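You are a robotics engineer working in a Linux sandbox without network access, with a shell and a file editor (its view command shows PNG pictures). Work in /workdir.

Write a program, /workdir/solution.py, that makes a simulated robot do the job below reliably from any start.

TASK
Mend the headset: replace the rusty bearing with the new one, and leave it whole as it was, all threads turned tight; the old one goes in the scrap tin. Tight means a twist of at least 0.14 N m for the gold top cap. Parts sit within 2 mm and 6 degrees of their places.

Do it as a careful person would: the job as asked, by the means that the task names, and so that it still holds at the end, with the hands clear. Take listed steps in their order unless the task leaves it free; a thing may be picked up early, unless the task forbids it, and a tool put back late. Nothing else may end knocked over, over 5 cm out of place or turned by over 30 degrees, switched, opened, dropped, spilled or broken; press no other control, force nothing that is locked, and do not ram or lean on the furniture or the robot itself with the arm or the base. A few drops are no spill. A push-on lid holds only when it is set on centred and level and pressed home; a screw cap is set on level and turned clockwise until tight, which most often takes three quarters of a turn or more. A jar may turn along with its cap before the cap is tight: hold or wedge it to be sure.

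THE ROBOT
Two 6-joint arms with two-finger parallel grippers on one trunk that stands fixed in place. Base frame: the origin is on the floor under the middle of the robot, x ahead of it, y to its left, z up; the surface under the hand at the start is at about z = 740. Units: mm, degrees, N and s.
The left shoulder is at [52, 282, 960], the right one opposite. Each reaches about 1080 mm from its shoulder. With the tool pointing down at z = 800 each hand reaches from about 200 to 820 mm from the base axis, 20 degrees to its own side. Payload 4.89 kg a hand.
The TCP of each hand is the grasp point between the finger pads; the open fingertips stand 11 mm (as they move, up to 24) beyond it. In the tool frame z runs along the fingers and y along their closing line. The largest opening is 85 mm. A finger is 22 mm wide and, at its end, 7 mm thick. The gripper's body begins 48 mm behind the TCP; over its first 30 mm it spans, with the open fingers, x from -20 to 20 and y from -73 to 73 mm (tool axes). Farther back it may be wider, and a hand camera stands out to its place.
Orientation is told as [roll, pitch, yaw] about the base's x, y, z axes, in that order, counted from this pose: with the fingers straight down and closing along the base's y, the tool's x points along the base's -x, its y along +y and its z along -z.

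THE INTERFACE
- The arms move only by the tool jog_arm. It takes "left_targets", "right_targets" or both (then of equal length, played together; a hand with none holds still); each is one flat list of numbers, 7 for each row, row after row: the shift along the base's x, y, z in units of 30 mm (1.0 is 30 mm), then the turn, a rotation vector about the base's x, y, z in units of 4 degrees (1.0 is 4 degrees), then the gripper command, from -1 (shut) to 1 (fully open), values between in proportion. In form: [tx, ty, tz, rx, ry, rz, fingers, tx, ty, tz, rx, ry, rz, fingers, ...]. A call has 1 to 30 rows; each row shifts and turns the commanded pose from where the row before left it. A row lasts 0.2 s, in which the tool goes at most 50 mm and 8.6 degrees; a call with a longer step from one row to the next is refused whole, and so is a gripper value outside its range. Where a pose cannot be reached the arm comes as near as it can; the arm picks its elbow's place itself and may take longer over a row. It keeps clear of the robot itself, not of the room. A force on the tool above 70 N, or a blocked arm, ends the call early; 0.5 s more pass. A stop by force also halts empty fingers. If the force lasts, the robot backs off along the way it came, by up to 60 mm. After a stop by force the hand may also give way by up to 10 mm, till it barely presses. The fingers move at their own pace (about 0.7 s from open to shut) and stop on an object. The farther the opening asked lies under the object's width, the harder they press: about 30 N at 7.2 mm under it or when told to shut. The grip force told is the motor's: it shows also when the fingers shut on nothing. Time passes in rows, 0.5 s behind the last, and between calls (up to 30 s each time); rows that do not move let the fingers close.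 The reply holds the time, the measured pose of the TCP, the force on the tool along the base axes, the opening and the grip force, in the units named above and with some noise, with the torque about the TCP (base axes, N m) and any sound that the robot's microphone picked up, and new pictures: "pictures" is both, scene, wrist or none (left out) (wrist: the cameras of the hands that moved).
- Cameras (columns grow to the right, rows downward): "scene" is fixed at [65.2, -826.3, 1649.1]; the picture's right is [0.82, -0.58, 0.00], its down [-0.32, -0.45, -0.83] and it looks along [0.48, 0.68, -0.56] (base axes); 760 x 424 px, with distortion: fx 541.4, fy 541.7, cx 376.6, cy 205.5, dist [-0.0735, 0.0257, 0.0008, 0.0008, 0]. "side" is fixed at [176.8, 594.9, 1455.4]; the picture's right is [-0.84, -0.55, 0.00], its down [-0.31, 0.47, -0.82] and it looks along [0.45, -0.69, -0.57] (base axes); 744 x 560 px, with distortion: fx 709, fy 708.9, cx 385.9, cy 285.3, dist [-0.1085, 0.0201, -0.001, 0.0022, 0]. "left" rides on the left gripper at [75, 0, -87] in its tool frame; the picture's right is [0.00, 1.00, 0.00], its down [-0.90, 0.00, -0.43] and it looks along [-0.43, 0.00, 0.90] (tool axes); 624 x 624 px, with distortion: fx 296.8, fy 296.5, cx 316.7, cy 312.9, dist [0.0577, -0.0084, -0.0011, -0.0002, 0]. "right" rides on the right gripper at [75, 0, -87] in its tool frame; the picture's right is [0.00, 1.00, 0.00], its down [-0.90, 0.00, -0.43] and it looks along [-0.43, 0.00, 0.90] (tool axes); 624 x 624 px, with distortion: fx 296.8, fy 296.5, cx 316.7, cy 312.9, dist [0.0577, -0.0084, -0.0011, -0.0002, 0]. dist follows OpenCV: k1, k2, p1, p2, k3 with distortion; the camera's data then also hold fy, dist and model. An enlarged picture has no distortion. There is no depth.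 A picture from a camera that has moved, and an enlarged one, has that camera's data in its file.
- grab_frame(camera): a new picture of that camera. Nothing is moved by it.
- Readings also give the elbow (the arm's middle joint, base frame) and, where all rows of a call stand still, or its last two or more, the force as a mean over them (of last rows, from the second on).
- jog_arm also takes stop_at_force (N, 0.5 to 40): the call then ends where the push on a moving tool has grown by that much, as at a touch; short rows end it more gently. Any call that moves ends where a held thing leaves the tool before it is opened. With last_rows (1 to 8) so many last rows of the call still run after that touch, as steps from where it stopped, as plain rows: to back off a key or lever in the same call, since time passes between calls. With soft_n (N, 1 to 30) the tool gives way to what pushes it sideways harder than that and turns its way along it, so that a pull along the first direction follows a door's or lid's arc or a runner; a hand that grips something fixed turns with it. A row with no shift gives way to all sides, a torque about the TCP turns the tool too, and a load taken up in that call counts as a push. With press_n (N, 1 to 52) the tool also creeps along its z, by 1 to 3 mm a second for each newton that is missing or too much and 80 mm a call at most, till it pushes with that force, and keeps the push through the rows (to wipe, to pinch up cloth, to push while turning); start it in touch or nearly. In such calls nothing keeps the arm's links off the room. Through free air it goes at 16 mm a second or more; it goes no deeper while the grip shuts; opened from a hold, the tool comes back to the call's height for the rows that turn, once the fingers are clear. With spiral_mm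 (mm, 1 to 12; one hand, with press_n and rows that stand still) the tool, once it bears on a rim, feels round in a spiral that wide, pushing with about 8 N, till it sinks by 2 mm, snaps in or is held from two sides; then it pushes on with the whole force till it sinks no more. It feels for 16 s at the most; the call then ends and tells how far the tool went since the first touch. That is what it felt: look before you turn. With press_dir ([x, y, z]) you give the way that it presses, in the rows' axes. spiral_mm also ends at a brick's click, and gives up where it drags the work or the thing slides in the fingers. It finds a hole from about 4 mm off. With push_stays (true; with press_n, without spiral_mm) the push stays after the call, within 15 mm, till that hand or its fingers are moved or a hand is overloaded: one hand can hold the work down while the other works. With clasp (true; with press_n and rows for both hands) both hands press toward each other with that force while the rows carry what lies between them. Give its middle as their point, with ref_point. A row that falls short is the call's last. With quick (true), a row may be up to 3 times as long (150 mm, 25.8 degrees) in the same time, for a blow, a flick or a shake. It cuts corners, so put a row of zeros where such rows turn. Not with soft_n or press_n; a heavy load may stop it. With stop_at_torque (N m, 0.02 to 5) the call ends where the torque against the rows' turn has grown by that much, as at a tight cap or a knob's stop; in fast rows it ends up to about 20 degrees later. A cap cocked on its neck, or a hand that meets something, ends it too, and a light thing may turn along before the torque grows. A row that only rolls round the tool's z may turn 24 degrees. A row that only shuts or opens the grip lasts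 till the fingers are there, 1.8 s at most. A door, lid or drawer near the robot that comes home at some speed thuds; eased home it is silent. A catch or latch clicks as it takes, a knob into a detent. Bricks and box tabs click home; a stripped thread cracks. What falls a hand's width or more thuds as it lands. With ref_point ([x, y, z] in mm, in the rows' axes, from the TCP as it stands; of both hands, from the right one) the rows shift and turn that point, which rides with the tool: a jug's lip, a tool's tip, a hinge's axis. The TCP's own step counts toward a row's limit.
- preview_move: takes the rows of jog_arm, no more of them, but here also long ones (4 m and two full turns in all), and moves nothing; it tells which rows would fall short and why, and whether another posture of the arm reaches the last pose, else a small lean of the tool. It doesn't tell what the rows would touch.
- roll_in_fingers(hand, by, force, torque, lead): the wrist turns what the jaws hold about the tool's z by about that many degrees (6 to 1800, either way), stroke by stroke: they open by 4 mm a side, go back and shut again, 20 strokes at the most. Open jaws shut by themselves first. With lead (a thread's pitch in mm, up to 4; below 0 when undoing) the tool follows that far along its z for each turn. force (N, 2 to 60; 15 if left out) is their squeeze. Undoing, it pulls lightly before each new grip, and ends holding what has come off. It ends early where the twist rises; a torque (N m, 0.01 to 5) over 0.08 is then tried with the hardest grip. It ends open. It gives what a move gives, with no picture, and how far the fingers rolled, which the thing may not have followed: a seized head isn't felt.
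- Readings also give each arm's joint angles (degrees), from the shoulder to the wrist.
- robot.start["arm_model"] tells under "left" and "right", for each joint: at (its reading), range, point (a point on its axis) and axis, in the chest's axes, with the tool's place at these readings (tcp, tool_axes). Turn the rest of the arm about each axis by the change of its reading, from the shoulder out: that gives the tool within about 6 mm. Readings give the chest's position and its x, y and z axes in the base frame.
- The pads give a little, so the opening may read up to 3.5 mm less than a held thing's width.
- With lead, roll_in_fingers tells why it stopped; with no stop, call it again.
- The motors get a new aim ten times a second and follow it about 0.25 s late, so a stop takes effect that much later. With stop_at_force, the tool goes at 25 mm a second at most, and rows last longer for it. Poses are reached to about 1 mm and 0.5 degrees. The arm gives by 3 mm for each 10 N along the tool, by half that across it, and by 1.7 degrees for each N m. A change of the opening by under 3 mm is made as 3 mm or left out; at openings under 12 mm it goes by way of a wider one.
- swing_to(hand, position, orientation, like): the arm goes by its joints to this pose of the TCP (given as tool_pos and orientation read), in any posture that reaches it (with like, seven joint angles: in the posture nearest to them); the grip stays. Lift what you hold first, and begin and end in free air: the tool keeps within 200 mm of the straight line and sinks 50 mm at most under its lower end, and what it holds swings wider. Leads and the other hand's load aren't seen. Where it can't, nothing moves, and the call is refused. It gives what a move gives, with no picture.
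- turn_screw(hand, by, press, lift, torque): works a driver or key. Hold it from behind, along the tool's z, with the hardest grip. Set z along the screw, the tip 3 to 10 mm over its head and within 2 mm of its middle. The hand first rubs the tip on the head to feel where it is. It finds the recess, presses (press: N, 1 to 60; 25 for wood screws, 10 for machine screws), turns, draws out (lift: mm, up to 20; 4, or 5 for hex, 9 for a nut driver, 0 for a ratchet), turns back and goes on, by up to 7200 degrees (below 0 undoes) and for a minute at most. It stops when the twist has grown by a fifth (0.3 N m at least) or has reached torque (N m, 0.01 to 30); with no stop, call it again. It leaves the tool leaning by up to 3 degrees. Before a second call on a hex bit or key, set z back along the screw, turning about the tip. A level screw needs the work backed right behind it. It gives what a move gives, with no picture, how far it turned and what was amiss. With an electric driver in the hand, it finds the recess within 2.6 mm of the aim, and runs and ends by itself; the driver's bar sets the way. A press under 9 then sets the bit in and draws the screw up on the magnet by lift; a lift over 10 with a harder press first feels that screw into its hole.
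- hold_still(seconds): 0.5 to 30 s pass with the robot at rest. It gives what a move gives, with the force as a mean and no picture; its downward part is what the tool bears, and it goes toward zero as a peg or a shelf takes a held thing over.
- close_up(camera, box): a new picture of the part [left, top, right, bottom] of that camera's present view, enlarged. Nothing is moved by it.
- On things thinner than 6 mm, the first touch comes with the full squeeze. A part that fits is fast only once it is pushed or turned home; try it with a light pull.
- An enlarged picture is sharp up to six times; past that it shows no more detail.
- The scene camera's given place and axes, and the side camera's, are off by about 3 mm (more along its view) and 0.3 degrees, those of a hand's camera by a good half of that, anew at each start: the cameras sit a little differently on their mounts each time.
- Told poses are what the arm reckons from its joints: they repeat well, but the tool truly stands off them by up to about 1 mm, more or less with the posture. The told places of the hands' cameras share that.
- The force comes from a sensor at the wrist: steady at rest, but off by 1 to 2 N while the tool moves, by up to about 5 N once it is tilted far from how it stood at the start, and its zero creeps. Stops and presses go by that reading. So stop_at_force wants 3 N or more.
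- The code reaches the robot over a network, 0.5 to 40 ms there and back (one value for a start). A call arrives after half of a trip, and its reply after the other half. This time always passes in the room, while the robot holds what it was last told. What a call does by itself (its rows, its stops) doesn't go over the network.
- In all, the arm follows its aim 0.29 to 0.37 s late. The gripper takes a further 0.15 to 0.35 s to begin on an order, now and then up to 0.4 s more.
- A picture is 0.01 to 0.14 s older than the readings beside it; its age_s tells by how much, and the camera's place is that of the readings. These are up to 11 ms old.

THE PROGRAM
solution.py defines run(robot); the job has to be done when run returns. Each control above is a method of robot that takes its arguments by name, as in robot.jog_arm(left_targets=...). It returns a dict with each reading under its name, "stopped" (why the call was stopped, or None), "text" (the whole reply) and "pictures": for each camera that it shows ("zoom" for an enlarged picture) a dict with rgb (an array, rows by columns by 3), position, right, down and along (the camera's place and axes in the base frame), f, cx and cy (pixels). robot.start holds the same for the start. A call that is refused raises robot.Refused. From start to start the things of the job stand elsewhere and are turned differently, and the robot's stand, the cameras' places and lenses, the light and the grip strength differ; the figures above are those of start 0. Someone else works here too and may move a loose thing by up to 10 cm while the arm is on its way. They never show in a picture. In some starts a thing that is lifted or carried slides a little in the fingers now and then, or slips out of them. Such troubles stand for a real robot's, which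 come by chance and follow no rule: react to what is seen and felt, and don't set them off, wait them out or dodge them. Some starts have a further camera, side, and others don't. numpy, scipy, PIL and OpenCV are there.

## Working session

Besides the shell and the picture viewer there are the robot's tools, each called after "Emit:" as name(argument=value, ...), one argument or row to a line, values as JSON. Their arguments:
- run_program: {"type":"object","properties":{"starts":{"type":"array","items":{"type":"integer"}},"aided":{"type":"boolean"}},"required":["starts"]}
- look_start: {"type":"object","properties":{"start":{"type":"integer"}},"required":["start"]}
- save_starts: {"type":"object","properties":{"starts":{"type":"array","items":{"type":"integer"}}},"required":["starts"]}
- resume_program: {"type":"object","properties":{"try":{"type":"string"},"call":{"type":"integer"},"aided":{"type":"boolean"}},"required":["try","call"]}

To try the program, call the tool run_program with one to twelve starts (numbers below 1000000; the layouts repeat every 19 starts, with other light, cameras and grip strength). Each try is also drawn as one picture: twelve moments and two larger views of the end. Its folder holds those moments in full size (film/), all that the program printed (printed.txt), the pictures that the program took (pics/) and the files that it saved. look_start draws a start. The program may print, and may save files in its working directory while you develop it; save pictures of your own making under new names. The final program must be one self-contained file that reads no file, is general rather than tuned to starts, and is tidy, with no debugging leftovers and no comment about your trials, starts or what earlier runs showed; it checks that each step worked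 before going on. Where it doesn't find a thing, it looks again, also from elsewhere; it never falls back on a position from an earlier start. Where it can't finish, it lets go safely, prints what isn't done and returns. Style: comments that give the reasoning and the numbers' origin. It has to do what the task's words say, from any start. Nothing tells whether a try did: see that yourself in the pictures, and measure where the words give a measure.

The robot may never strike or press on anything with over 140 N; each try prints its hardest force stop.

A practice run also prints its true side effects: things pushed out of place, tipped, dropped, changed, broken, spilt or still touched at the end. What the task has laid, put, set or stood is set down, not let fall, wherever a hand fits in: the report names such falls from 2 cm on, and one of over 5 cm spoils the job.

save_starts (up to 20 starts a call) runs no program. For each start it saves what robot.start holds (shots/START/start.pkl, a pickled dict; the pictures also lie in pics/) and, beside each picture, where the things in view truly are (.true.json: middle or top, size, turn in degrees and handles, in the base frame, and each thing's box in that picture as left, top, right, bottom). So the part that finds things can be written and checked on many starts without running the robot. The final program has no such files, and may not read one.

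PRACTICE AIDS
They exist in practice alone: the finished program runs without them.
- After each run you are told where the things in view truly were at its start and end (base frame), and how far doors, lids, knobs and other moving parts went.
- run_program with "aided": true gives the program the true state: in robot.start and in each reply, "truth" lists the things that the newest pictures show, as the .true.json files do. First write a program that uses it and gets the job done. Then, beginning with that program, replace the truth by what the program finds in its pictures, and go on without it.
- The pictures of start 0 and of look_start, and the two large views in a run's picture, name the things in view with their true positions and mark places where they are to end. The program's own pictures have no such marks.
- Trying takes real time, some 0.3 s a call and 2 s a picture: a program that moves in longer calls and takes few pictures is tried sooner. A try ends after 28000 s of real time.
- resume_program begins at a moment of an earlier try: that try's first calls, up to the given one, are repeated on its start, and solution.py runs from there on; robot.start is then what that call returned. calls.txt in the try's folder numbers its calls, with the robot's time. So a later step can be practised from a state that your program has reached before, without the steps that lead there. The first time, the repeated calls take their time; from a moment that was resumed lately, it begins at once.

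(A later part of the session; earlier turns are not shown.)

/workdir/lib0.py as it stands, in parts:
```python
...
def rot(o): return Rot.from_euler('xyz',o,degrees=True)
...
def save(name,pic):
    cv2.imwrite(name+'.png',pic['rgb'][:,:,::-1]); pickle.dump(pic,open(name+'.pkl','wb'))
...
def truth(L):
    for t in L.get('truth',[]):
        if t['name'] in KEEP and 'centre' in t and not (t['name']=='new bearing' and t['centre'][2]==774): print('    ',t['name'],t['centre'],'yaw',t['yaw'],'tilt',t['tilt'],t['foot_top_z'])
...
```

```bash
cd /workdir; python3 -c "
import cv2,numpy as np
a=cv2.imread('runs/004_start0/sidez2.png');b=cv2.imread('runs/004_start0/cap.png')
b=cv2.resize(b,(564,564)); cv2.imwrite('v/t.png',np.hstack([cv2.resize(a,(744,564)),b]))"; ls -la --time-style=full-iso runs/004_start0 runs/004_start0/pics runs/003_start0 | head -60
```

```text
runs/003_start0:
total 4932
drwxr-xr-x 4 agent agent    4096 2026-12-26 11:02:18.009630740 +0000 .
drwxr-xr-x 5 agent agent    4096 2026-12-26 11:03:31.545627438 +0000 ..
-rw-r--r-- 1 agent agent     507 1970-01-01 00:00:00.000000000 +0000 calls.txt
-rw-r--r-- 1 agent agent 1168756 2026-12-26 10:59:25.531134911 +0000 cap.pkl
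-rw-r--r-- 1 agent agent  562244 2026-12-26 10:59:25.525638486 +0000 cap.png
drwxr-xr-x 2 agent agent    4096 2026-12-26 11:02:17.985630741 +0000 film
-rw-r--r-- 1 agent agent 1394952 1970-01-01 00:00:00.000000000 +0000 film.png
drwxr-xr-x 2 agent agent    4096 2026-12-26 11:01:55.348487240 +0000 pics
-rw-r--r-- 1 agent agent    6932 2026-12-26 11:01:55.401631755 +0000 printed.txt
-rw-r--r-- 1 agent agent 1259368 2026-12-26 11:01:55.401631755 +0000 sidez.pkl
-rw-r--r-- 1 agent agent  621896 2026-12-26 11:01:55.397631756 +0000 sidez.png
-rw-r--r-- 1 agent agent    1273 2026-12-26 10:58:25.560358251 +0000 solution.py

runs/004_start0:
total 6788
drwxr-xr-x 4 agent agent    4096 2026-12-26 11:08:23.769614314 +0000 .
drwxr-xr-x 5 agent agent    4096 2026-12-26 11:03:31.545627438 +0000 ..
-rw-r--r-- 1 agent agent     595 1970-01-01 00:00:00.000000000 +0000 calls.txt
-rw-r--r-- 1 agent agent 1168756 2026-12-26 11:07:57.284741860 +0000 cap.pkl
-rw-r--r-- 1 agent agent  547989 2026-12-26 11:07:57.277615504 +0000 cap.png
drwxr-xr-x 2 agent agent    4096 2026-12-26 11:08:23.761614315 +0000 film
-rw-r--r-- 1 agent agent 1436075 1970-01-01 00:00:00.000000000 +0000 film.png
drwxr-xr-x 2 agent agent    4096 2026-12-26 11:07:57.237615506 +0000 pics
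-rw-r--r-- 1 agent agent    1988 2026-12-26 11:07:55.628014613 +0000 printed.txt
-rw-r--r-- 1 agent agent 1259368 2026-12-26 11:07:50.361891692 +0000 sidez.pkl
-rw-r--r-- 1 agent agent  617960 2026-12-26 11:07:50.353615815 +0000 sidez.png
-rw-r--r-- 1 agent agent 1259368 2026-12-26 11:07:55.628014613 +0000 sidez2.pkl
-rw-r--r-- 1 agent agent  619948 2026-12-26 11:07:55.621615578 +0000 sidez2.png
-rw-r--r-- 1 agent agent     653 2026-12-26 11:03:31.551113870 +0000 solution.py

runs/004_start0/pics:
total 1776
drwxr-xr-x 2 agent agent   4096 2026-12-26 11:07:57.237615506 +0000 .
drwxr-xr-x 4 agent agent   4096 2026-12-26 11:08:23.769614314 +0000 ..
-rw-r--r-- 1 agent agent    195 1970-01-01 00:00:00.000000000 +0000 039_zoom.json
-rw-r--r-- 1 agent agent 619514 1970-01-01 00:00:00.000000000 +0000 039_zoom.png
-rw-r--r-- 1 agent agent    195 1970-01-01 00:00:00.000000000 +0000 041_zoom.json
-rw-r--r-- 1 agent agent 621929 1970-01-01 00:00:00.000000000 +0000 041_zoom.png
-rw-r--r-- 1 agent agent    275 1970-01-01 00:00:00.000000000 +0000 042_right.json
-rw-r--r-- 1 agent agent 551206 1970-01-01 00:00:00.000000000 +0000 042_right.png
```

View /workdir/v/t.png

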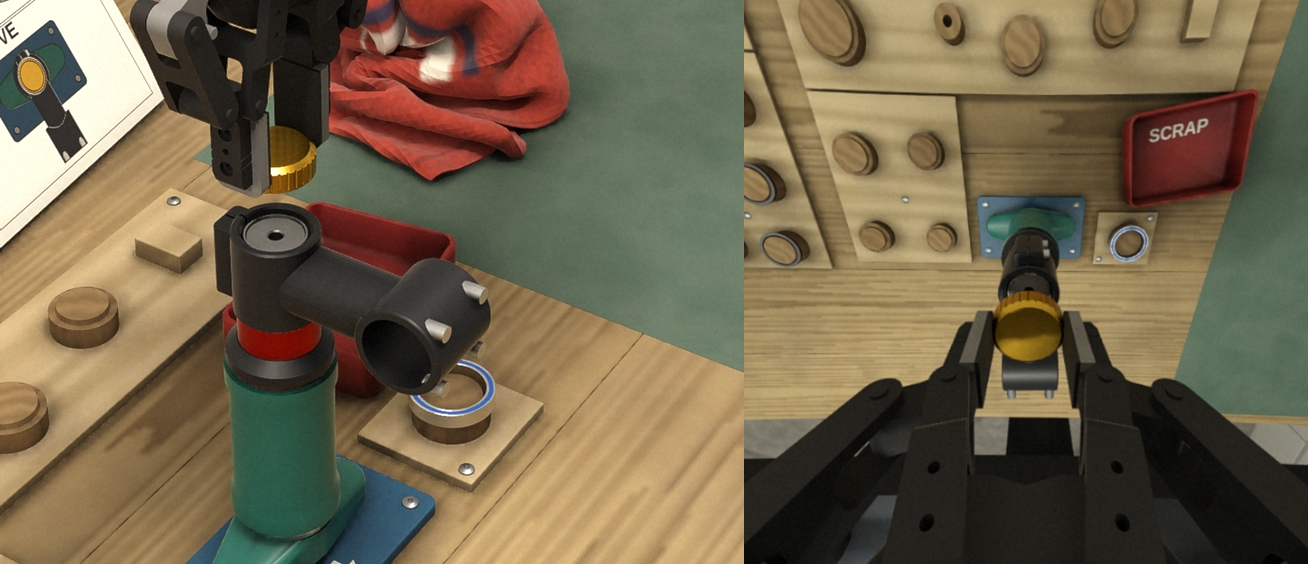

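```bash
cd /workdir; cat > lib1.py <<'EOF'
import numpy as np, cv2, pickle, os, time
from scipy.spatial.transform import Rotation as Rot
from lib0 import save, truth, extra, rot
def tip(w):
    return 11+np.sqrt(57.13**2-(37.57-(85-w)/2)**2)-43.04
class Arm:
    def __init__(s,robot,hand):
        s.r=robot; s.h=hand; s.last=robot.start
        s.sync()
        w=s.last[hand+'_gripper_width']
        s.g=-1.0 if s.last[hand+'_grip_force']>5 else min(1,w/42.5-1)
    def sync(s):
        s.p=np.array(s.last[s.h+'_tool_pos'],float); s.R=rot(s.last[s.h+'_orientation'])
    def get(s,k): return np.array(s.last[s.h+'_'+k])
    def show(s,tag=''):
        L=s.last
        print(tag,'t',L['time_s'],'p',s.get('tool_pos'),'e',np.round(s.get('tool_pos')-s.p,1),'o',s.get('orientation'),'F',s.get('contact_force'),'T',s.get('wrist_torque'),'w',s.get('gripper_width'),'gf',s.get('grip_force'),'j6',s.get('joint angles')[-1],(L['stopped'] or '')[:70],flush=True)
    def jog(s,rows,**kw):
        s.last=s.r.jog_arm(**{s.h+'_targets':[float(x) for r in rows for x in r]},**kw)
        if s.last['stopped'] or 'press_n' in kw or 'soft_n' in kw: s.sync()
        else:
            for r in rows:
                s.p=s.p+30*np.array(r[:3]); s.R=Rot.from_rotvec(np.radians(4*np.array(r[3:6])))*s.R
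        return s.last
    def go(s,p=None,o=None,w=None,step=40,astep=8,hold=0,**kw):
        p=s.p if p is None else np.array(p,float)
        R=s.R if o is None else (o if isinstance(o,Rot) else rot(o))
        if w is not None: s.g=w/42.5-1
        d=p-s.p; rv=np.degrees((R*s.R.inv()).as_rotvec())
        n=int(max(1,np.ceil(np.linalg.norm(d)/step),np.ceil(np.linalg.norm(rv)/astep)))
        rows=[list(d/n/30)+list(rv/n/4)+[s.g]]*n+[[0]*6+[s.g]]*hold
        while rows:
            s.jog(rows[:30],**kw); rows=rows[30:]
            if s.last['stopped']: break
        return s.last
    def dz(s,d,**kw): return s.go(s.p+[0,0,d],**kw)
    def roll(s,deg,dz=0,step=23.9,**kw):
        n=int(np.ceil(abs(deg)/step))
        return s.jog([[0,0,dz/n/30,0,0,deg/n/4,s.g]]*n,**kw)
    def width(s,w):
        s.g=float(np.clip(w/85*2-1,-1,1)); return s.jog([[0]*6+[s.g]])
    def pic(s,name,box=None):
        r=s.r.grab_frame(camera=s.h) if box is None else s.r.close_up(camera=s.h,box=box)
        p=r['pictures'][s.h if box is None else 'zoom']; p['tool']=(s.get('tool_pos'),s.get('orientation'),s.get('gripper_width')); p['truth']=r.get('truth')
        save(name,p); return r
def only(L,name):
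    for t in L.get('truth',[]):
        if name in t['name'] and 'centre' in t and not t['centre'][2]==774: print('    ',t['name'],t['centre'],'yaw',t['yaw'],'tilt',t['tilt'],t['foot_top_z'])
EOF
cat > solution.py <<'EOF'
import sys,os
sys.path.insert(0,'/workdir')
def run(robot):
    from lib1 import Arm,save,np,truth,extra,tip,only
    a=Arm(robot,'right')
    H=np.array([605,25.])
    def side(name,box=[300,240,460,420],what=None):
        r=robot.close_up(camera='side',box=box); save(name,r['pictures']['zoom'])
        only(r,what) if what else truth(r)
    a.go([*H,1000],[0,0,0],w=46); a.show()
    j=a.get('joint angles')[-1]
    a.roll(j-165); a.show()
    a.go([*H,949],step=20); a.show('at cap')
    for i in range(5):
        a.width(0); a.show('shut')
        if i==0:
            a.roll(30,0.08,step=8); a.show('crack'); a.roll(300,300/360)
        else: a.roll(330,330/360)
        a.show('turned')
        if i>=3:
            a.dz(2,hold=1); a.show('pull')
            if a.get('contact_force')[2]>-3: break
            a.dz(-2)
        a.width(44); a.roll(-330); a.show('back')
    a.dz(20,step=10); a.show(); side('s1',what='cap')
    j=a.get('orientation')[2]; a.roll(-j if j>0 else -j-360); a.show()
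    a.pic('held')
    a.dz(-16,step=10); a.dz(-12,step=1,stop_at_force=3); a.show('reseat')
    a.dz(-1.5,hold=1); a.show('pressed');side('s2',what='cap')
    a.width(44); a.show('open'); side('s3',what='cap')
    a.width(0); a.show('shut'); a.dz(3,hold=1); a.show('pull')
    if a.get('contact_force')[2]<-4: return
    a.dz(30); 
    a.go([460,-60,a.p[2]]); a.go([460,-60,785]); a.dz(-25,step=1.5,stop_at_force=3); a.show('table')
    a.width(50); a.dz(40); a.show(); only(a.pic('captable',[200,200,424,424]),'cap')
    side('s4',box=[380,380,600,560],what='cap')
EOF
```

```text
(no output)
```

Emit:
run_program(
  starts=[0],
  aided=true,
)

```text
start 0: the program ran to its end; ended at 74 s after 45 calls; force stops 0; side effects: none; picture: runs/005_start0/film.png
truly, at the start (base frame, mm): green head tube middle [605.0, 25.0, 815.0], turned -90.0 degrees; new bearing middle [588.0, -87.0, 762.0], turned -90.0 degrees; black bearing cover middle [605.0, 25.0, 862.0], turned -90.0 degrees; red steerer sleeve middle [605.0, 25.0, 875.0], turned -90.0 degrees; short black stem middle [573.0, 25.0, 903.0], turned -90.0 degrees; gold top cap middle [605.0, 25.0, 924.0], turned -90.0 degrees; scrap tin top [678.0, -127.0, 744.0], turned -80.0 degrees; black cog spacer middle [575.0, 310.0, 761.0], turned -90.0 degrees
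truly, at the end (base frame, mm): green head tube middle [605.0, 25.0, 815.0], turned -90.0 degrees; new bearing middle [588.0, -87.0, 762.0], turned -90.0 degrees; black bearing cover middle [605.0, 25.0, 862.0], turned -90.0 degrees; red steerer sleeve middle [605.0, 25.0, 875.0], turned -90.0 degrees; short black stem middle [573.0, 25.0, 903.0], turned -89.0 degrees; gold top cap middle [460.0, -60.0, 750.0], turned -73.0 degrees; scrap tin top [678.0, -127.0, 744.0], turned -80.0 degrees; scrap tin middle [678.0, -127.0, 754.0], turned -80.0 degrees; black cog spacer middle [575.0, 310.0, 761.0], turned -90.0 degrees; black cog spacer middle [645.0, 310.0, 761.0], turned -90.0 degrees; red junior jersey middle [773.0, -351.0, 772.0], its own corners (two of the hem, then the upper outer ends) [[694.0, -355.0, 741.0], [766.0, -347.0, 741.0], [822.0, -449.0, 741.0], [718.0, -274.0, 741.0]], the middle of its top edge [857.0, -373.0, 745.0], 21% lying open
 -0.03] w 33.9 gf 30.2 j6 -165.1 
pull t 42.4 p [605.3  25.1 954.6] e [ 0.3  0.1 -0.1] o [-1.000e-01 -1.000e-01 -1.667e+02] F [ 0.1  0.2 -5.7] T [ 0.02 -0.02  0.01] w 33.9 gf 29.5 j6 -165.1 
back t 47.8 p [605.4  25.  954.9] e [0.4 0.  2.2] o [-1.000e-01 -1.000e-01 -1.367e+02] F [-0.2 -0.2  0.2] T [ 0.02 -0.02  0.  ] w 44.1 gf 0.0 j6 164.9 
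shut t 49.1 p [605.3  25.2 955.1] e [0.3 0.2 2.4] o [-2.000e-01 -1.000e-01 -1.366e+02] F [-0.9  0.4  0.8] T [ 0.06 -0.01  0.  ] w 34.8 gf 29.7 j6 164.8 
turned t 52.5 p [605.5  24.6 955.5] e [ 0.5 -0.4  1.9] o [ 1.000e-01 -2.000e-01 -1.666e+02] F [ 0.3 -0.1  0.3] T [ 0.03  0.04 -0.01] w 34.8 gf 30.4 j6 -165.2 
pull t 53.5 p [605.4  24.8 958. ] e [ 0.4 -0.2  2.4] o [ 1.000e-01 -2.000e-01 -1.667e+02] F [ 0.4 -0.1 -0.7] T [ 0.03  0.04 -0.01] w 34.8 gf 30.1 j6 -165.1 
 t 54.5 p [605.7  24.6 978.3] e [ 0.7 -0.4  2.7] o [ 1.000e-01 -2.000e-01 -1.667e+02] F [ 0.1 -0.2 -0.5] T [ 0.03  0.   -0.02] w 34.8 gf 30.0 j6 -165.1 
     gold top cap [605.0, 25.0, 951.0] yaw 119.0 tilt 0 [941.0, 961.0]
 t 57.0 p [605.6  24.6 977.9] e [ 0.6 -0.4  2.3] o [ 0.  -0.1  0.2] F [-0.2  0.2 -0.4] T [-0.02 -0.01 -0.01] w 34.8 gf 29.7 j6 28.0 
reseat t 60.4 p [605.1  24.9 955.7] e [0. 0. 0.] o [0.2 0.2 0.1] F [-0.4 -0.2  0.5] T [ 0.04 -0.01  0.01] w 34.5 gf 29.9 j6 28.0 stopped in row 9 (right hand): the force on the tool changed by as muc
pressed t 61.4 p [605.1  24.9 955.7] e [0.  0.  1.5] o [0.2 0.2 0.1] F [-0.4 -0.3  3.2] T [ 0.02 -0.01  0.  ] w 34.5 gf 29.7 j6 28.0 
     gold top cap [605.0, 25.0, 928.0] yaw -73.0 tilt 0 [919.0, 938.0]
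open t 62.7 p [605.1  25.  954.4] e [0.  0.1 0.2] o [0.2 0.2 0.1] F [ 0.1 -0.4  0.2] T [0.06 0.01 0.01] w 44.1 gf 0.1 j6 28.0 
     gold top cap [605.0, 25.0, 928.0] yaw -73.0 tilt 0 [919.0, 938.0]
shut t 64.0 p [605.2  25.1 954.6] e [0.1 0.2 0.4] o [0.2 0.1 0.1] F [ 0.2 -0.1  0.6] T [0.05 0.04 0.  ] w 34.5 gf 30.1 j6 28.0 
pull t 65.0 p [605.5  24.8 957.1] e [ 0.4 -0.1 -0.1] o [0.2 0.2 0.1] F [ 0.1 -0.5 -0.4] T [0.06 0.01 0.  ] w 34.5 gf 30.1 j6 28.0 
table t 71.5 p [460.2 -59.9 776. ] e [0. 0. 0.] o [0.2 0.1 0.1] F [ 0.2 -0.1  0.9] T [0.03 0.04 0.  ] w 34.5 gf 29.8 j6 27.3 stopped in row 9 (right hand): the force on the tool changed by as muc
 t 73.6 p [460.3 -60.2 815.8] e [ 0.1 -0.3 -0.2] o [0.2 0.1 0.1] F [ 0.5 -0.2 -0.1] T [ 0.    0.06 -0.02] w 50.1 gf 0.1 j6 27.3 
     gold top cap [460.0, -60.0, 750.0] yaw -73.0 tilt 0 [740.0, 760.0]
     gold top cap [460.0, -60.0, 750.0] yaw -73.0 tilt 0 [740.0, 760.0]
```

```bash
cd /workdir; cat runs/005_start0/printed.txt | head -30
```

```text
 t 2.8 p [ 605.    25.2 1000.1] e [-0.   0.2  0.1] o [-0.1  0.   0. ] F [0.1 0.2 0.1] T [-0.02 -0.01 -0.01] w 46.5 gf 0.1 j6 28.3 
 t 4.6 p [605.3  25.1 999.9] e [ 0.3  0.1 -0.1] o [  -0.2    0.  -137. ] F [ 0.   0.  -0.2] T [ 0.01 -0.02  0.01] w 46.5 gf 0.1 j6 165.2 
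at cap t 5.8 p [605.2  24.9 949.1] e [ 0.2 -0.1  0.1] o [  -0.2    0.  -136.8] F [-0.2 -0.4 -0.3] T [ 0.06 -0.03  0.01] w 45.9 gf 0.1 j6 165.0 
shut t 7.9 p [605.2  24.9 949.3] e [ 0.2 -0.1  0.3] o [  -0.2    0.  -136.8] F [ 0.  -0.2  0. ] T [0.02 0.   0.  ] w 34.5 gf 29.2 j6 165.0 
crack t 9.3 p [605.1  25.  949.4] e [0.1 0.  0.3] o [  -0.2    0.  -106.8] F [-0.1  0.   0.2] T [ 0.    0.02 -0.03] w 34.5 gf 29.9 j6 135.0 
turned t 12.6 p [605.2  24.9 950.3] e [ 0.2 -0.1  0.4] o [  -0.2    0.  -166.8] F [0.6 0.5 0.3] T [-0.06  0.06 -0.02] w 34.5 gf 29.3 j6 -165.0 
back t 17.2 p [605.4  24.8 950.7] e [ 0.4 -0.2  0.8] o [ 0.000e+00 -1.000e-01 -1.368e+02] F [0.5 0.1 0.2] T [-0.02  0.08 -0.01] w 44.1 gf 0.0 j6 165.1 
shut t 18.5 p [605.2  25.1 950.8] e [0.2 0.1 0.9] o [-1.000e-01 -1.000e-01 -1.367e+02] F [-0.9  1.3  0.6] T [-0.01  0.07  0.  ] w 34.5 gf 30.2 j6 165.0 
turned t 21.9 p [605.4  25.2 951.9] e [0.4 0.2 1.1] o [-1.000e-01 -2.000e-01 -1.668e+02] F [-0.4  0.1  0. ] T [-0.01 -0.04 -0.03] w 34.5 gf 29.9 j6 -165.0 
back t 26.5 p [605.4  25.  951.8] e [0.4 0.  1. ] o [ 0.000e+00 -1.000e-01 -1.368e+02] F [-0.1 -0.3 -0.1] T [ 0.03  0.01 -0.02] w 44.1 gf 0.0 j6 165.0 
shut t 28.6 p [605.3  25.1 952.1] e [0.3 0.1 1.3] o [-1.000e-01 -1.000e-01 -1.367e+02] F [-0.5  1.1  0.2] T [ 0.03  0.08 -0.02] w 34.8 gf 30.0 j6 164.9 
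turned t 32.0 p [605.3  24.7 952.9] e [ 0.3 -0.3  1.2] o [-1.000e-01 -1.000e-01 -1.668e+02] F [-0.5 -0.5  0. ] T [ 0.06 -0.06 -0.04] w 34.8 gf 29.7 j6 -165.0 
back t 36.7 p [605.5  24.7 953.7] e [ 0.5 -0.3  2. ] o [ 0.000e+00 -1.000e-01 -1.368e+02] F [-0.1  0.6 -0.4] T [-0.09 -0.01 -0.02] w 44.4 gf 0.1 j6 165.0 
shut t 37.9 p [605.3  25.  954. ] e [0.3 0.  2.3] o [-1.000e-01 -1.000e-01 -1.367e+02] F [-0.6  1.  -0.1] T [-0.03  0.01 -0.01] w 33.9 gf 30.1 j6 164.9 
turned t 41.3 p [605.3  25.1 954.6] e [0.3 0.1 1.9] o [-1.000e-01  0.000e+00 -1.667e+02] F [0.1 0.5 0.1] T [-0.03  0.01 -0.03] w 33.9 gf 30.2 j6 -165.1 
pull t 42.4 p [605.3  25.1 954.6] e [ 0.3  0.1 -0.1] o [-1.000e-01 -1.000e-01 -1.667e+02] F [ 0.1  0.2 -5.7] T [ 0.02 -0.02  0.01] w 33.9 gf 29.5 j6 -165.1 
back t 47.8 p [605.4  25.  954.9] e [0.4 0.  2.2] o [-1.000e-01 -1.000e-01 -1.367e+02] F [-0.2 -0.2  0.2] T [ 0.02 -0.02  0.  ] w 44.1 gf 0.0 j6 164.9 
shut t 49.1 p [605.3  25.2 955.1] e [0.3 0.2 2.4] o [-2.000e-01 -1.000e-01 -1.366e+02] F [-0.9  0.4  0.8] T [ 0.06 -0.01  0.  ] w 34.8 gf 29.7 j6 164.8 
turned t 52.5 p [605.5  24.6 955.5] e [ 0.5 -0.4  1.9] o [ 1.000e-01 -2.000e-01 -1.666e+02] F [ 0.3 -0.1  0.3] T [ 0.03  0.04 -0.01] w 34.8 gf 30.4 j6 -165.2 
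pull t 53.5 p [605.4  24.8 958. ] e [ 0.4 -0.2  2.4] o [ 1.000e-01 -2.000e-01 -1.667e+02] F [ 0.4 -0.1 -0.7] T [ 0.03  0.04 -0.01] w 34.8 gf 30.1 j6 -165.1 
 t 54.5 p [605.7  24.6 978.3] e [ 0.7 -0.4  2.7] o [ 1.000e-01 -2.000e-01 -1.667e+02] F [ 0.1 -0.2 -0.5] T [ 0.03  0.   -0.02] w 34.8 gf 30.0 j6 -165.1 
     gold top cap [605.0, 25.0, 951.0] yaw 119.0 tilt 0 [941.0, 961.0]
 t 57.0 p [605.6  24.6 977.9] e [ 0.6 -0.4  2.3] o [ 0.  -0.1  0.2] F [-0.2  0.2 -0.4] T [-0.02 -0.01 -0.01] w 34.8 gf 29.7 j6 28.0 
reseat t 60.4 p [605.1  24.9 955.7] e [0. 0. 0.] o [0.2 0.2 0.1] F [-0.4 -0.2  0.5] T [ 0.04 -0.01  0.01] w 34.5 gf 29.9 j6 28.0 stopped in row 9 (right hand): the force on the tool changed by as muc
pressed t 61.4 p [605.1  24.9 955.7] e [0.  0.  1.5] o [0.2 0.2 0.1] F [-0.4 -0.3  3.2] T [ 0.02 -0.01  0.  ] w 34.5 gf 29.7 j6 28.0 
     gold top cap [605.0, 25.0, 928.0] yaw -73.0 tilt 0 [919.0, 938.0]
open t 62.7 p [605.1  25.  954.4] e [0.  0.1 0.2] o [0.2 0.2 0.1] F [ 0.1 -0.4  0.2] T [0.06 0.01 0.01] w 44.1 gf 0.1 j6 28.0 
     gold top cap [605.0, 25.0, 928.0] yaw -73.0 tilt 0 [919.0, 938.0]
shut t 64.0 p [605.2  25.1 954.6] e [0.1 0.2 0.4] o [0.2 0.1 0.1] F [ 0.2 -0.1  0.6] T [0.05 0.04 0.  ] w 34.5 gf 30.1 j6 28.0 
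pull t 65.0 p [605.5  24.8 957.1] e [ 0.4 -0.1 -0.1] o [0.2 0.2 0.1] F [ 0.1 -0.5 -0.4] T [0.06 0.01 0.  ] w 34.5 gf 30.1 j6 28.0 
```

```bash
cd /workdir; cat > mont.py <<'EOF'
import sys,cv2,numpy as np
# usage: mont.py out cols size files...
out,cols,size=sys.argv[1],int(sys.argv[2]),int(sys.argv[3])
ims=[]
for f in sys.argv[4:]:
    a=cv2.imread(f); h,w=a.shape[:2]; k=size/max(h,w)
    a=cv2.resize(a,(int(w*k),int(h*k)),interpolation=cv2.INTER_AREA)
    b=np.zeros((size,size,3),np.uint8); b[:a.shape[0],:a.shape[1]]=a
    cv2.putText(b,'/'.join(f.split('/')[-3:]).replace('runs/','').replace('pics/','')[:-4],(4,14),0,0.45,(0,255,255),1); ims.append(b)
while len(ims)%cols: ims.append(ims[0]*0)
cv2.imwrite(out,np.vstack([np.hstack(ims[k:k+cols]) for k in range(0,len(ims),cols)]))
EOF
cd runs/005_start0; python3 ../../mont.py ../../v/t.jpg 2 600 s3.png s4.png captable.png held.png
```

```text
(no output)
```

View /workdir/v/t.jpg

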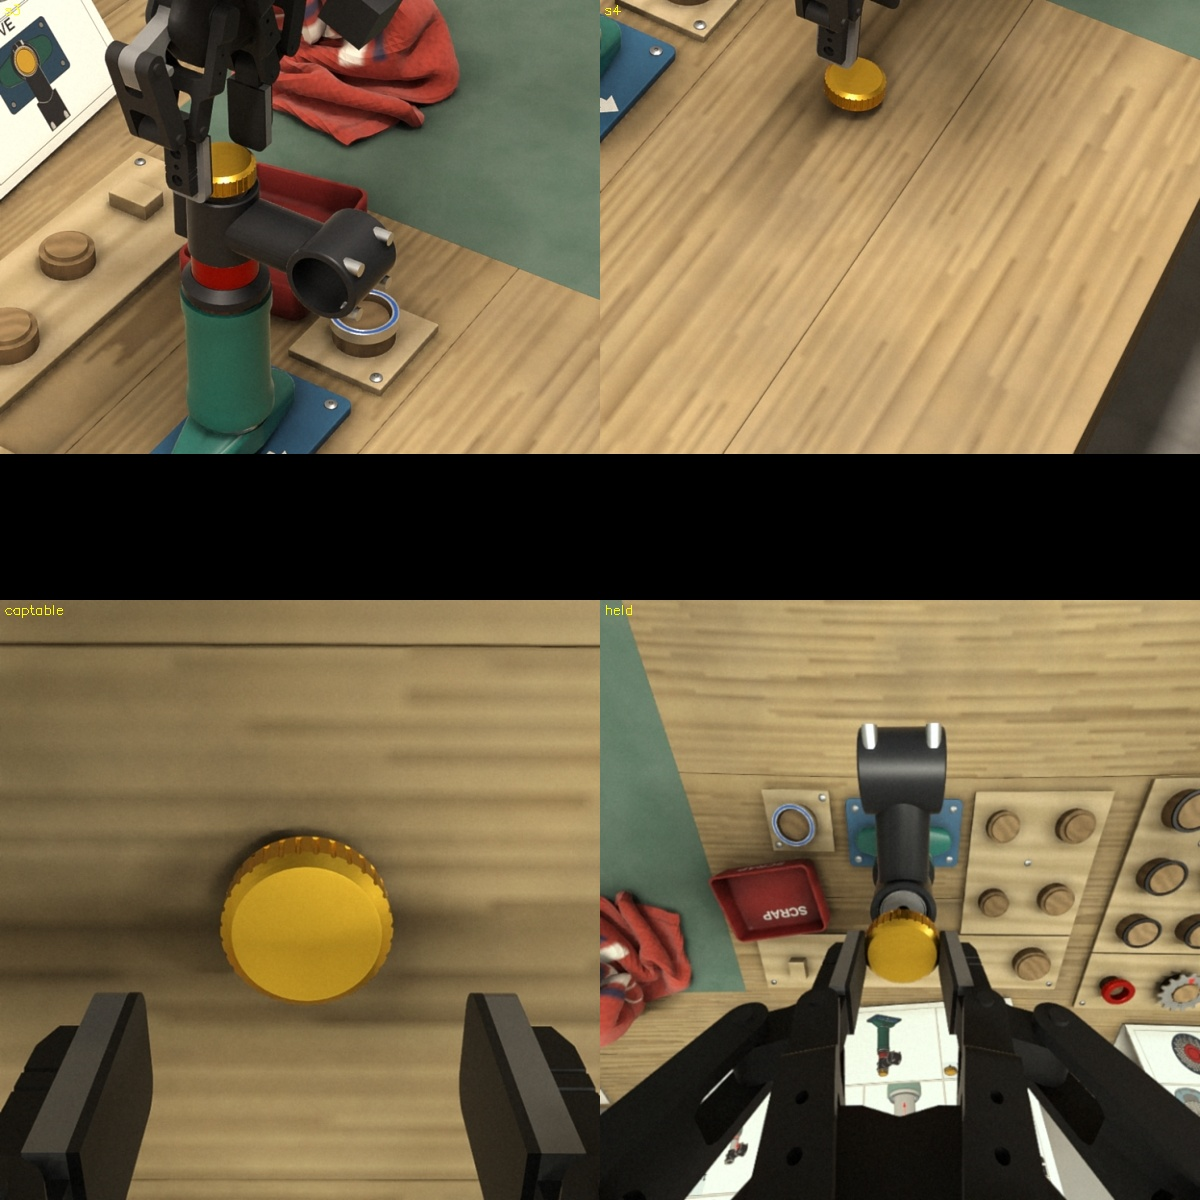

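```bash
cd /workdir; sed -i 's/^    def go(s,p=None,o=None,w=None,step=40,astep=8,hold=0,\*\*kw):/&\n        if np.linalg.norm(s.get("contact_force"))<2: s.sync()/' lib1.py; cat > solution.py <<'EOF'
import sys,os
sys.path.insert(0,'/workdir')
def run(robot):
    from lib1 import Arm,save,np,truth,extra,tip,only
    np.set_printoptions(suppress=True)
    a=Arm(robot,'right')
    H=np.array([605,25.]); O=[0,0,0]
    def side(name,box=[300,240,460,420],what=None):
        r=robot.close_up(camera='side',box=box); save(name,r['pictures']['zoom'])
        only(r,what) if what else truth(r)
    Z=[156,156,468,468]
    def take(name,xy,ztip,d,up):
        z=ztip+tip(d)
        a.go([*xy,up],O,w=d+12); a.pic(name+'_above',Z)
        a.go([*xy,z+5],O,step=25); a.go([*xy,z],O); a.show(name+' at'); a.pic(name+'_at',Z)
        a.width(0); a.show('  shut')
        a.dz(6,step=2,stop_at_force=25); a.show('  pull')
        a.go([*xy,up],O,step=12); a.show('  up'); only(a.pic(name+'_held',Z),name)
    def put(name,xy,z,d,up):
        a.go([*xy,up],O); a.go([*xy,z+4],O,step=30); a.dz(-10,step=2,stop_at_force=3); a.show('  down')
        a.width(d+12); a.dz(40); only(a.pic(name+'_put',Z),name); a.go([*xy,up])
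    a.go([460,-60,990])
    take('stem',H,892,36,975); put('stem',[460,-140],740+9+tip(36),36,975)
    side('a1')
    take('sleeve',H,870,34,965); put('sleeve',[460,20],742+tip(34),34,965)
    take('cover',H,856.7,46,965); put('cover',[460,100],740+tip(46),46,965)
    a.go([*H,980]);side('a2')
    take('rusty',H,855.6,41,965); side('a3'); put('rusty',[678,-127],744+4.6+tip(41),41,965)
    take('new',[588,-87],762.6,41,830)
    a.go([588,-87,965]); a.go([*H,965]); a.pic('new_over',Z); a.show()
EOF
```

```text
(no output)
```

Emit:
resume_program(
  try="005_start0",
  call=45,
  aided=true,
)

```text
start 0: the program ran to its end; ended at 160 s after 81 calls; force stops 0; side effects: hs high is still touched; hs rusty was dropped, not set down; picture: runs/006_start0/film.png
truly, at the start (base frame, mm): green head tube middle [605.0, 25.0, 815.0], turned -90.0 degrees; new bearing middle [588.0, -87.0, 762.0], turned -90.0 degrees; black bearing cover middle [605.0, 25.0, 862.0], turned -90.0 degrees; red steerer sleeve middle [605.0, 25.0, 875.0], turned -90.0 degrees; short black stem middle [573.0, 25.0, 903.0], turned -90.0 degrees; gold top cap middle [605.0, 25.0, 924.0], turned -90.0 degrees; scrap tin top [678.0, -127.0, 744.0], turned -80.0 degrees; black cog spacer middle [575.0, 310.0, 761.0], turned -90.0 degrees
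truly, at the end (base frame, mm): green head tube middle [605.0, 25.0, 815.0], turned -90.0 degrees; new bearing middle [604.0, 25.0, 940.0], turned -90.0 degrees; black bearing cover middle [460.0, 100.0, 746.0], turned -90.0 degrees; red steerer sleeve middle [459.0, 20.0, 747.0], turned -90.0 degrees; short black stem middle [428.0, -140.0, 760.0], turned -89.0 degrees; gold top cap middle [460.0, -60.0, 750.0], turned -73.0 degrees; rusty bearing middle [727.0, -213.0, 744.0], turned -117.0 degrees; scrap tin top [678.0, -134.0, 744.0], turned -80.0 degrees; scrap tin middle [678.0, -134.0, 754.0], turned -80.0 degrees; black cog spacer middle [575.0, 310.0, 761.0], turned -90.0 degrees; black cog spacer middle [645.0, 310.0, 761.0], turned -90.0 degrees; black cog spacer middle [715.0, 310.0, 761.0], turned -90.0 degrees; headset leaflet middle [952.0, -19.0, 873.0], turned -84.0 degrees; red lockring middle [805.0, 310.0, 760.0], turned -90.0 degrees; black cog spacer middle [575.0, 380.0, 761.0], turned -90.0 degrees; gold base shim middle [645.0, 380.0, 761.0], turned -90.0 degrees
k stem [428.0, -140.0, 760.0] yaw -89.0 tilt 0 [740.0, 780.0]
     gold top cap [460.0, -60.0, 750.0] yaw -73.0 tilt 0 [740.0, 760.0]
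     rusty bearing [605.0, 25.0, 855.0] yaw -90.0 tilt 0 [851.0, 859.0]
     scrap tin [678.0, -127.0, 754.0] yaw -80.0 tilt 0 [740.0, 768.0]
rusty at t 134.7 p [604.5  24.9 878.4] e [-0.5 -0.1 -0.1] o [0.1 0.1 0. ] F [ 0.4 -0.2  0.2] T [0.03 0.05 0.  ] w 53.7 gf 0.1 j6 28.2 
  shut t 136.6 p [604.5  24.9 878.5] e [-0.5 -0.1 -0. ] o [0.1 0.1 0. ] F [0.1 0.1 0.3] T [0.03 0.03 0.  ] w 41.1 gf 29.6 j6 28.2 
  pull t 138.1 p [604.5  24.9 884.2] e [-0.5 -0.1 -0.3] o [0.1 0.1 0. ] F [ 0.2 -0.3 -0.2] T [ 0.04  0.02 -0.01] w 41.1 gf 29.3 j6 28.2 
  up t 140.1 p [605.5  24.6 964.4] e [ 0.5 -0.4 -0.6] o [0.1 0.1 0. ] F [ 0.8  0.2 -0.3] T [-0.03  0.12 -0.03] w 41.1 gf 29.0 j6 28.2 
     rusty bearing [606.0, 25.0, 941.0] yaw -90.0 tilt 0 [937.0, 945.0]
     green head tube [605.0, 25.0, 815.0] yaw -90.0 tilt 0 [775.0, 855.0]
     new bearing [588.0, -87.0, 762.0] yaw -90.0 tilt 0 [758.0, 766.0]
     black bearing cover [460.0, 100.0, 746.0] yaw -90.0 tilt 0 [740.0, 751.0]
     red steerer sleeve [459.0, 20.0, 747.0] yaw -90.0 tilt 0 [740.0, 755.0]
     short black stem [428.0, -140.0, 760.0] yaw -89.0 tilt 0 [740.0, 780.0]
     gold top cap [460.0, -60.0, 750.0] yaw -73.0 tilt 0 [740.0, 760.0]
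     rusty bearing [606.0, 25.0, 941.0] yaw -90.0 tilt 0 [937.0, 945.0]
     scrap tin [678.0, -127.0, 754.0] yaw -80.0 tilt 0 [740.0, 768.0]
  down t 145.5 p [ 677.9 -126.7  767.8] e [0. 0. 0.] o [ 0.1 -0.1  0. ] F [0.5 0.  1.1] T [ 0.01  0.09 -0.01] w 0.0 gf 24.3 j6 14.0 stopped in row 5 (right hand): the force on the tool changed by as muc
     rusty bearing [727.0, -213.0, 744.0] yaw -117.0 tilt 0 [740.0, 748.0]
new at t 152.9 p [588.3 -87.1 786.2] e [ 0.3 -0.1  0.7] o [-0.1  0.1  0. ] F [0.5 0.2 0.6] T [-0.04  0.07  0.  ] w 52.8 gf 0.0 j6 19.8 
  shut t 155.0 p [588.2 -87.  786.3] e [0.2 0.  0.8] o [0.  0.1 0. ] F [0.2 0.3 1.1] T [-0.02  0.01  0.  ] w 41.1 gf 29.9 j6 19.8 
  pull t 156.2 p [588.  -86.9 791.6] e [0.  0.1 0.1] o [-0.1  0.1  0.1] F [ 0.1 -0.2 -0.2] T [ 0.03  0.01 -0.02] w 41.1 gf 29.8 j6 19.8 
  up t 157.7 p [588.1 -86.8 829.6] e [ 0.1  0.2 -0.4] o [-0.1  0.1  0.1] F [ 0.3 -0.2 -0.4] T [ 0.01  0.03 -0.02] w 41.1 gf 30.3 j6 19.8 
     new bearing [588.0, -87.0, 805.0] yaw -90.0 tilt 0 [801.0, 810.0]
 t 160.4 p [604.1  24.7 964.7] e [-0.9 -0.3 -0.3] o [0.2 0.  0. ] F [-0.2  0.2  0.3] T [-0.03 -0.05 -0.02] w 41.1 gf 30.7 j6 28.2
```

```bash
cd /workdir; cat runs/006_start0/printed.txt | head -24
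```

```text
stem at t 79.5 p [605.4  24.4 915.6] e [ 0.4 -0.6  0. ] o [ 0.4 -0.3  0.1] F [0.  0.  0.4] T [0.   0.01 0.  ] w 47.1 gf 0.0 j6 28.0 
  shut t 81.6 p [605.5  24.7 915.8] e [ 0.5 -0.3  0.2] o [ 0.1 -0.1  0.1] F [0.1 1.  0.8] T [ 0.09 -0.07 -0.02] w 36.9 gf 30.1 j6 28.1 
  pull t 82.8 p [605.3  25.  920. ] e [ 0.3 -0.  -1.6] o [ 0.  -0.1  0.1] F [ 3.3 -0.8 -2.6] T [ 0.05 -0.08 -0.02] w 36.9 gf 30.2 j6 28.2 
  up t 84.4 p [604.8  25.3 974.8] e [-0.2  0.3 -0.2] o [ 0.  -0.2  0.1] F [ 0.4  0.2 -1.3] T [-0.02 -0.02 -0.02] w 36.9 gf 29.8 j6 28.2 
     short black stem [572.0, 25.0, 962.0] yaw -89.0 tilt 1 [941.0, 983.0]
  down t 89.9 p [ 460.3 -140.1  772.7] e [0. 0. 0.] o [-0.1  0.1 -0.4] F [0.4 0.  0.9] T [ 0.05 -0.05  0.  ] w 36.9 gf 29.7 j6 19.5 stopped in row 5 (right hand): the force on the tool changed by as muc
     short black stem [428.0, -140.0, 760.0] yaw -89.0 tilt 0 [740.0, 780.0]
     green head tube [605.0, 25.0, 815.0] yaw -90.0 tilt 0 [775.0, 855.0]
     new bearing [588.0, -87.0, 762.0] yaw -90.0 tilt 0 [758.0, 766.0]
     black bearing cover [605.0, 25.0, 863.0] yaw -90.0 tilt 0 [857.0, 868.0]
     red steerer sleeve [605.0, 25.0, 876.0] yaw -90.0 tilt 0 [868.0, 883.0]
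     short black stem [428.0, -140.0, 760.0] yaw -89.0 tilt 0 [740.0, 780.0]
     gold top cap [460.0, -60.0, 750.0] yaw -73.0 tilt 0 [740.0, 760.0]
     rusty bearing [605.0, 25.0, 855.0] yaw -90.0 tilt 0 [851.0, 859.0]
     scrap tin [678.0, -127.0, 754.0] yaw -80.0 tilt 0 [740.0, 768.0]
sleeve at t 97.8 p [605.9  24.5 893.8] e [ 0.9 -0.5 -0. ] o [ 0.4 -0.2  0. ] F [ 0.1 -0.6  0.4] T [0.07 0.02 0.  ] w 45.3 gf 0.1 j6 28.1 
  shut t 99.7 p [605.9  24.6 893.6] e [ 0.9 -0.4 -0.2] o [ 0.4 -0.2  0.5] F [ 0.  -0.2  0.4] T [ 0.04  0.   -0.01] w 34.5 gf 30.0 j6 27.6 
  pull t 101.1 p [605.5  25.  899.9] e [ 0.5 -0.   0.1] o [ 0.4 -0.3  0.5] F [ 2.8 -1.5 -1.2] T [ 0.05 -0.01 -0.02] w 34.5 gf 29.9 j6 27.7 
  up t 102.9 p [604.5  24.8 965. ] e [-0.5 -0.2  0. ] o [0. 0. 0.] F [ 0.1 -0.2 -0.4] T [ 0.02  0.02 -0.02] w 34.5 gf 29.9 j6 28.3 
     red steerer sleeve [604.0, 25.0, 947.0] yaw -90.0 tilt 0 [939.0, 955.0]
  down t 108.0 p [459.9  19.7 765.5] e [0. 0. 0.] o [ 0.  -0.1  0. ] F [ 0.2 -0.2  0.8] T [ 0.08  0.03 -0.01] w 34.5 gf 29.2 j6 34.7 stopped in row 5 (right hand): the force on the tool changed by as muc
     red steerer sleeve [459.0, 20.0, 747.0] yaw -90.0 tilt 0 [740.0, 755.0]
cover at t 115.2 p [605.1  24.6 878.8] e [ 0.1 -0.4 -0.1] o [0. 0. 0.] F [-0.1 -0.4  0.6] T [ 0.05 -0.01  0.  ] w 58.5 gf 0.0 j6 28.2 
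  shut t 117.1 p [605.2  24.7 878.9] e [ 0.2 -0.3  0. ] o [0. 0. 0.] F [-0.1 -0.3  0.6] T [ 0.06 -0.01  0.  ] w 45.6 gf 29.1 j6 28.2 
```

```bash
cd /workdir; sed -n 25,30p runs/006_start0/printed.txt; tail -32 runs/006_start0/calls.txt | tr '\n' ';'; cd runs/006_start0; python3 ../../mont.py ../../v/t.jpg 4 450 stem_above.png stem_held.png sleeve_above.png sleeve_held.png cover_above.png cover_held.png rusty_above.png rusty_at.png rusty_held.png a3.png new_above.png new_over.png a2.png stem_put.png sleeve_put.png cover_put.png
```

```text
  pull t 118.4 p [605.3  25.  885. ] e [ 0.3 -0.   0.1] o [0. 0. 0.] F [ 0.6  0.2 -0.4] T [-0.03  0.03 -0.01] w 45.6 gf 29.7 j6 28.3 
  up t 120.4 p [604.9  24.8 964.7] e [-0.1 -0.2 -0.3] o [0. 0. 0.] F [ 0.  -0.1 -0.5] T [ 0.02  0.   -0.02] w 45.6 gf 29.8 j6 28.3 
     black bearing cover [604.0, 25.0, 948.0] yaw -90.0 tilt 0 [943.0, 954.0]
  down t 125.5 p [460.3 100.2 761.8] e [0. 0. 0.] o [0. 0. 0.] F [ 0.6 -0.6  1.1] T [ 0.1   0.05 -0.02] w 45.6 gf 29.6 j6 40.7 stopped in row 5 (right hand): the force on the tool changed by as muc
     black bearing cover [460.0, 100.0, 746.0] yaw -90.0 tilt 0 [740.0, 751.0]
     green head tube [605.0, 25.0, 815.0] yaw -90.0 tilt 0 [775.0, 855.0]
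95 129.3 s jog_arm;96 130.9 s jog_arm;97 130.9 s close_up;98 132.4 s jog_arm;99 132.4 s close_up;100 133.9 s jog_arm;101 134.7 s jog_arm;102 134.8 s close_up;103 136.6 s jog_arm;104 138.1 s jog_arm;105 140.1 s jog_arm;106 140.1 s close_up;107 140.2 s close_up;108 141.7 s jog_arm;109 143.8 s jog_arm;110 145.5 s jog_arm;111 146.9 s jog_arm;112 147.9 s jog_arm;113 147.9 s close_up;114 149.4 s jog_arm;115 151.0 s jog_arm;116 151.0 s close_up;117 152.1 s jog_arm;118 152.9 s jog_arm;119 152.9 s close_up;120 155.0 s jog_arm;121 156.2 s jog_arm;122 157.7 s jog_arm;123 157.7 s close_up;124 159.1 s jog_arm;125 160.4 s jog_arm;126 160.4 s close_up;
```

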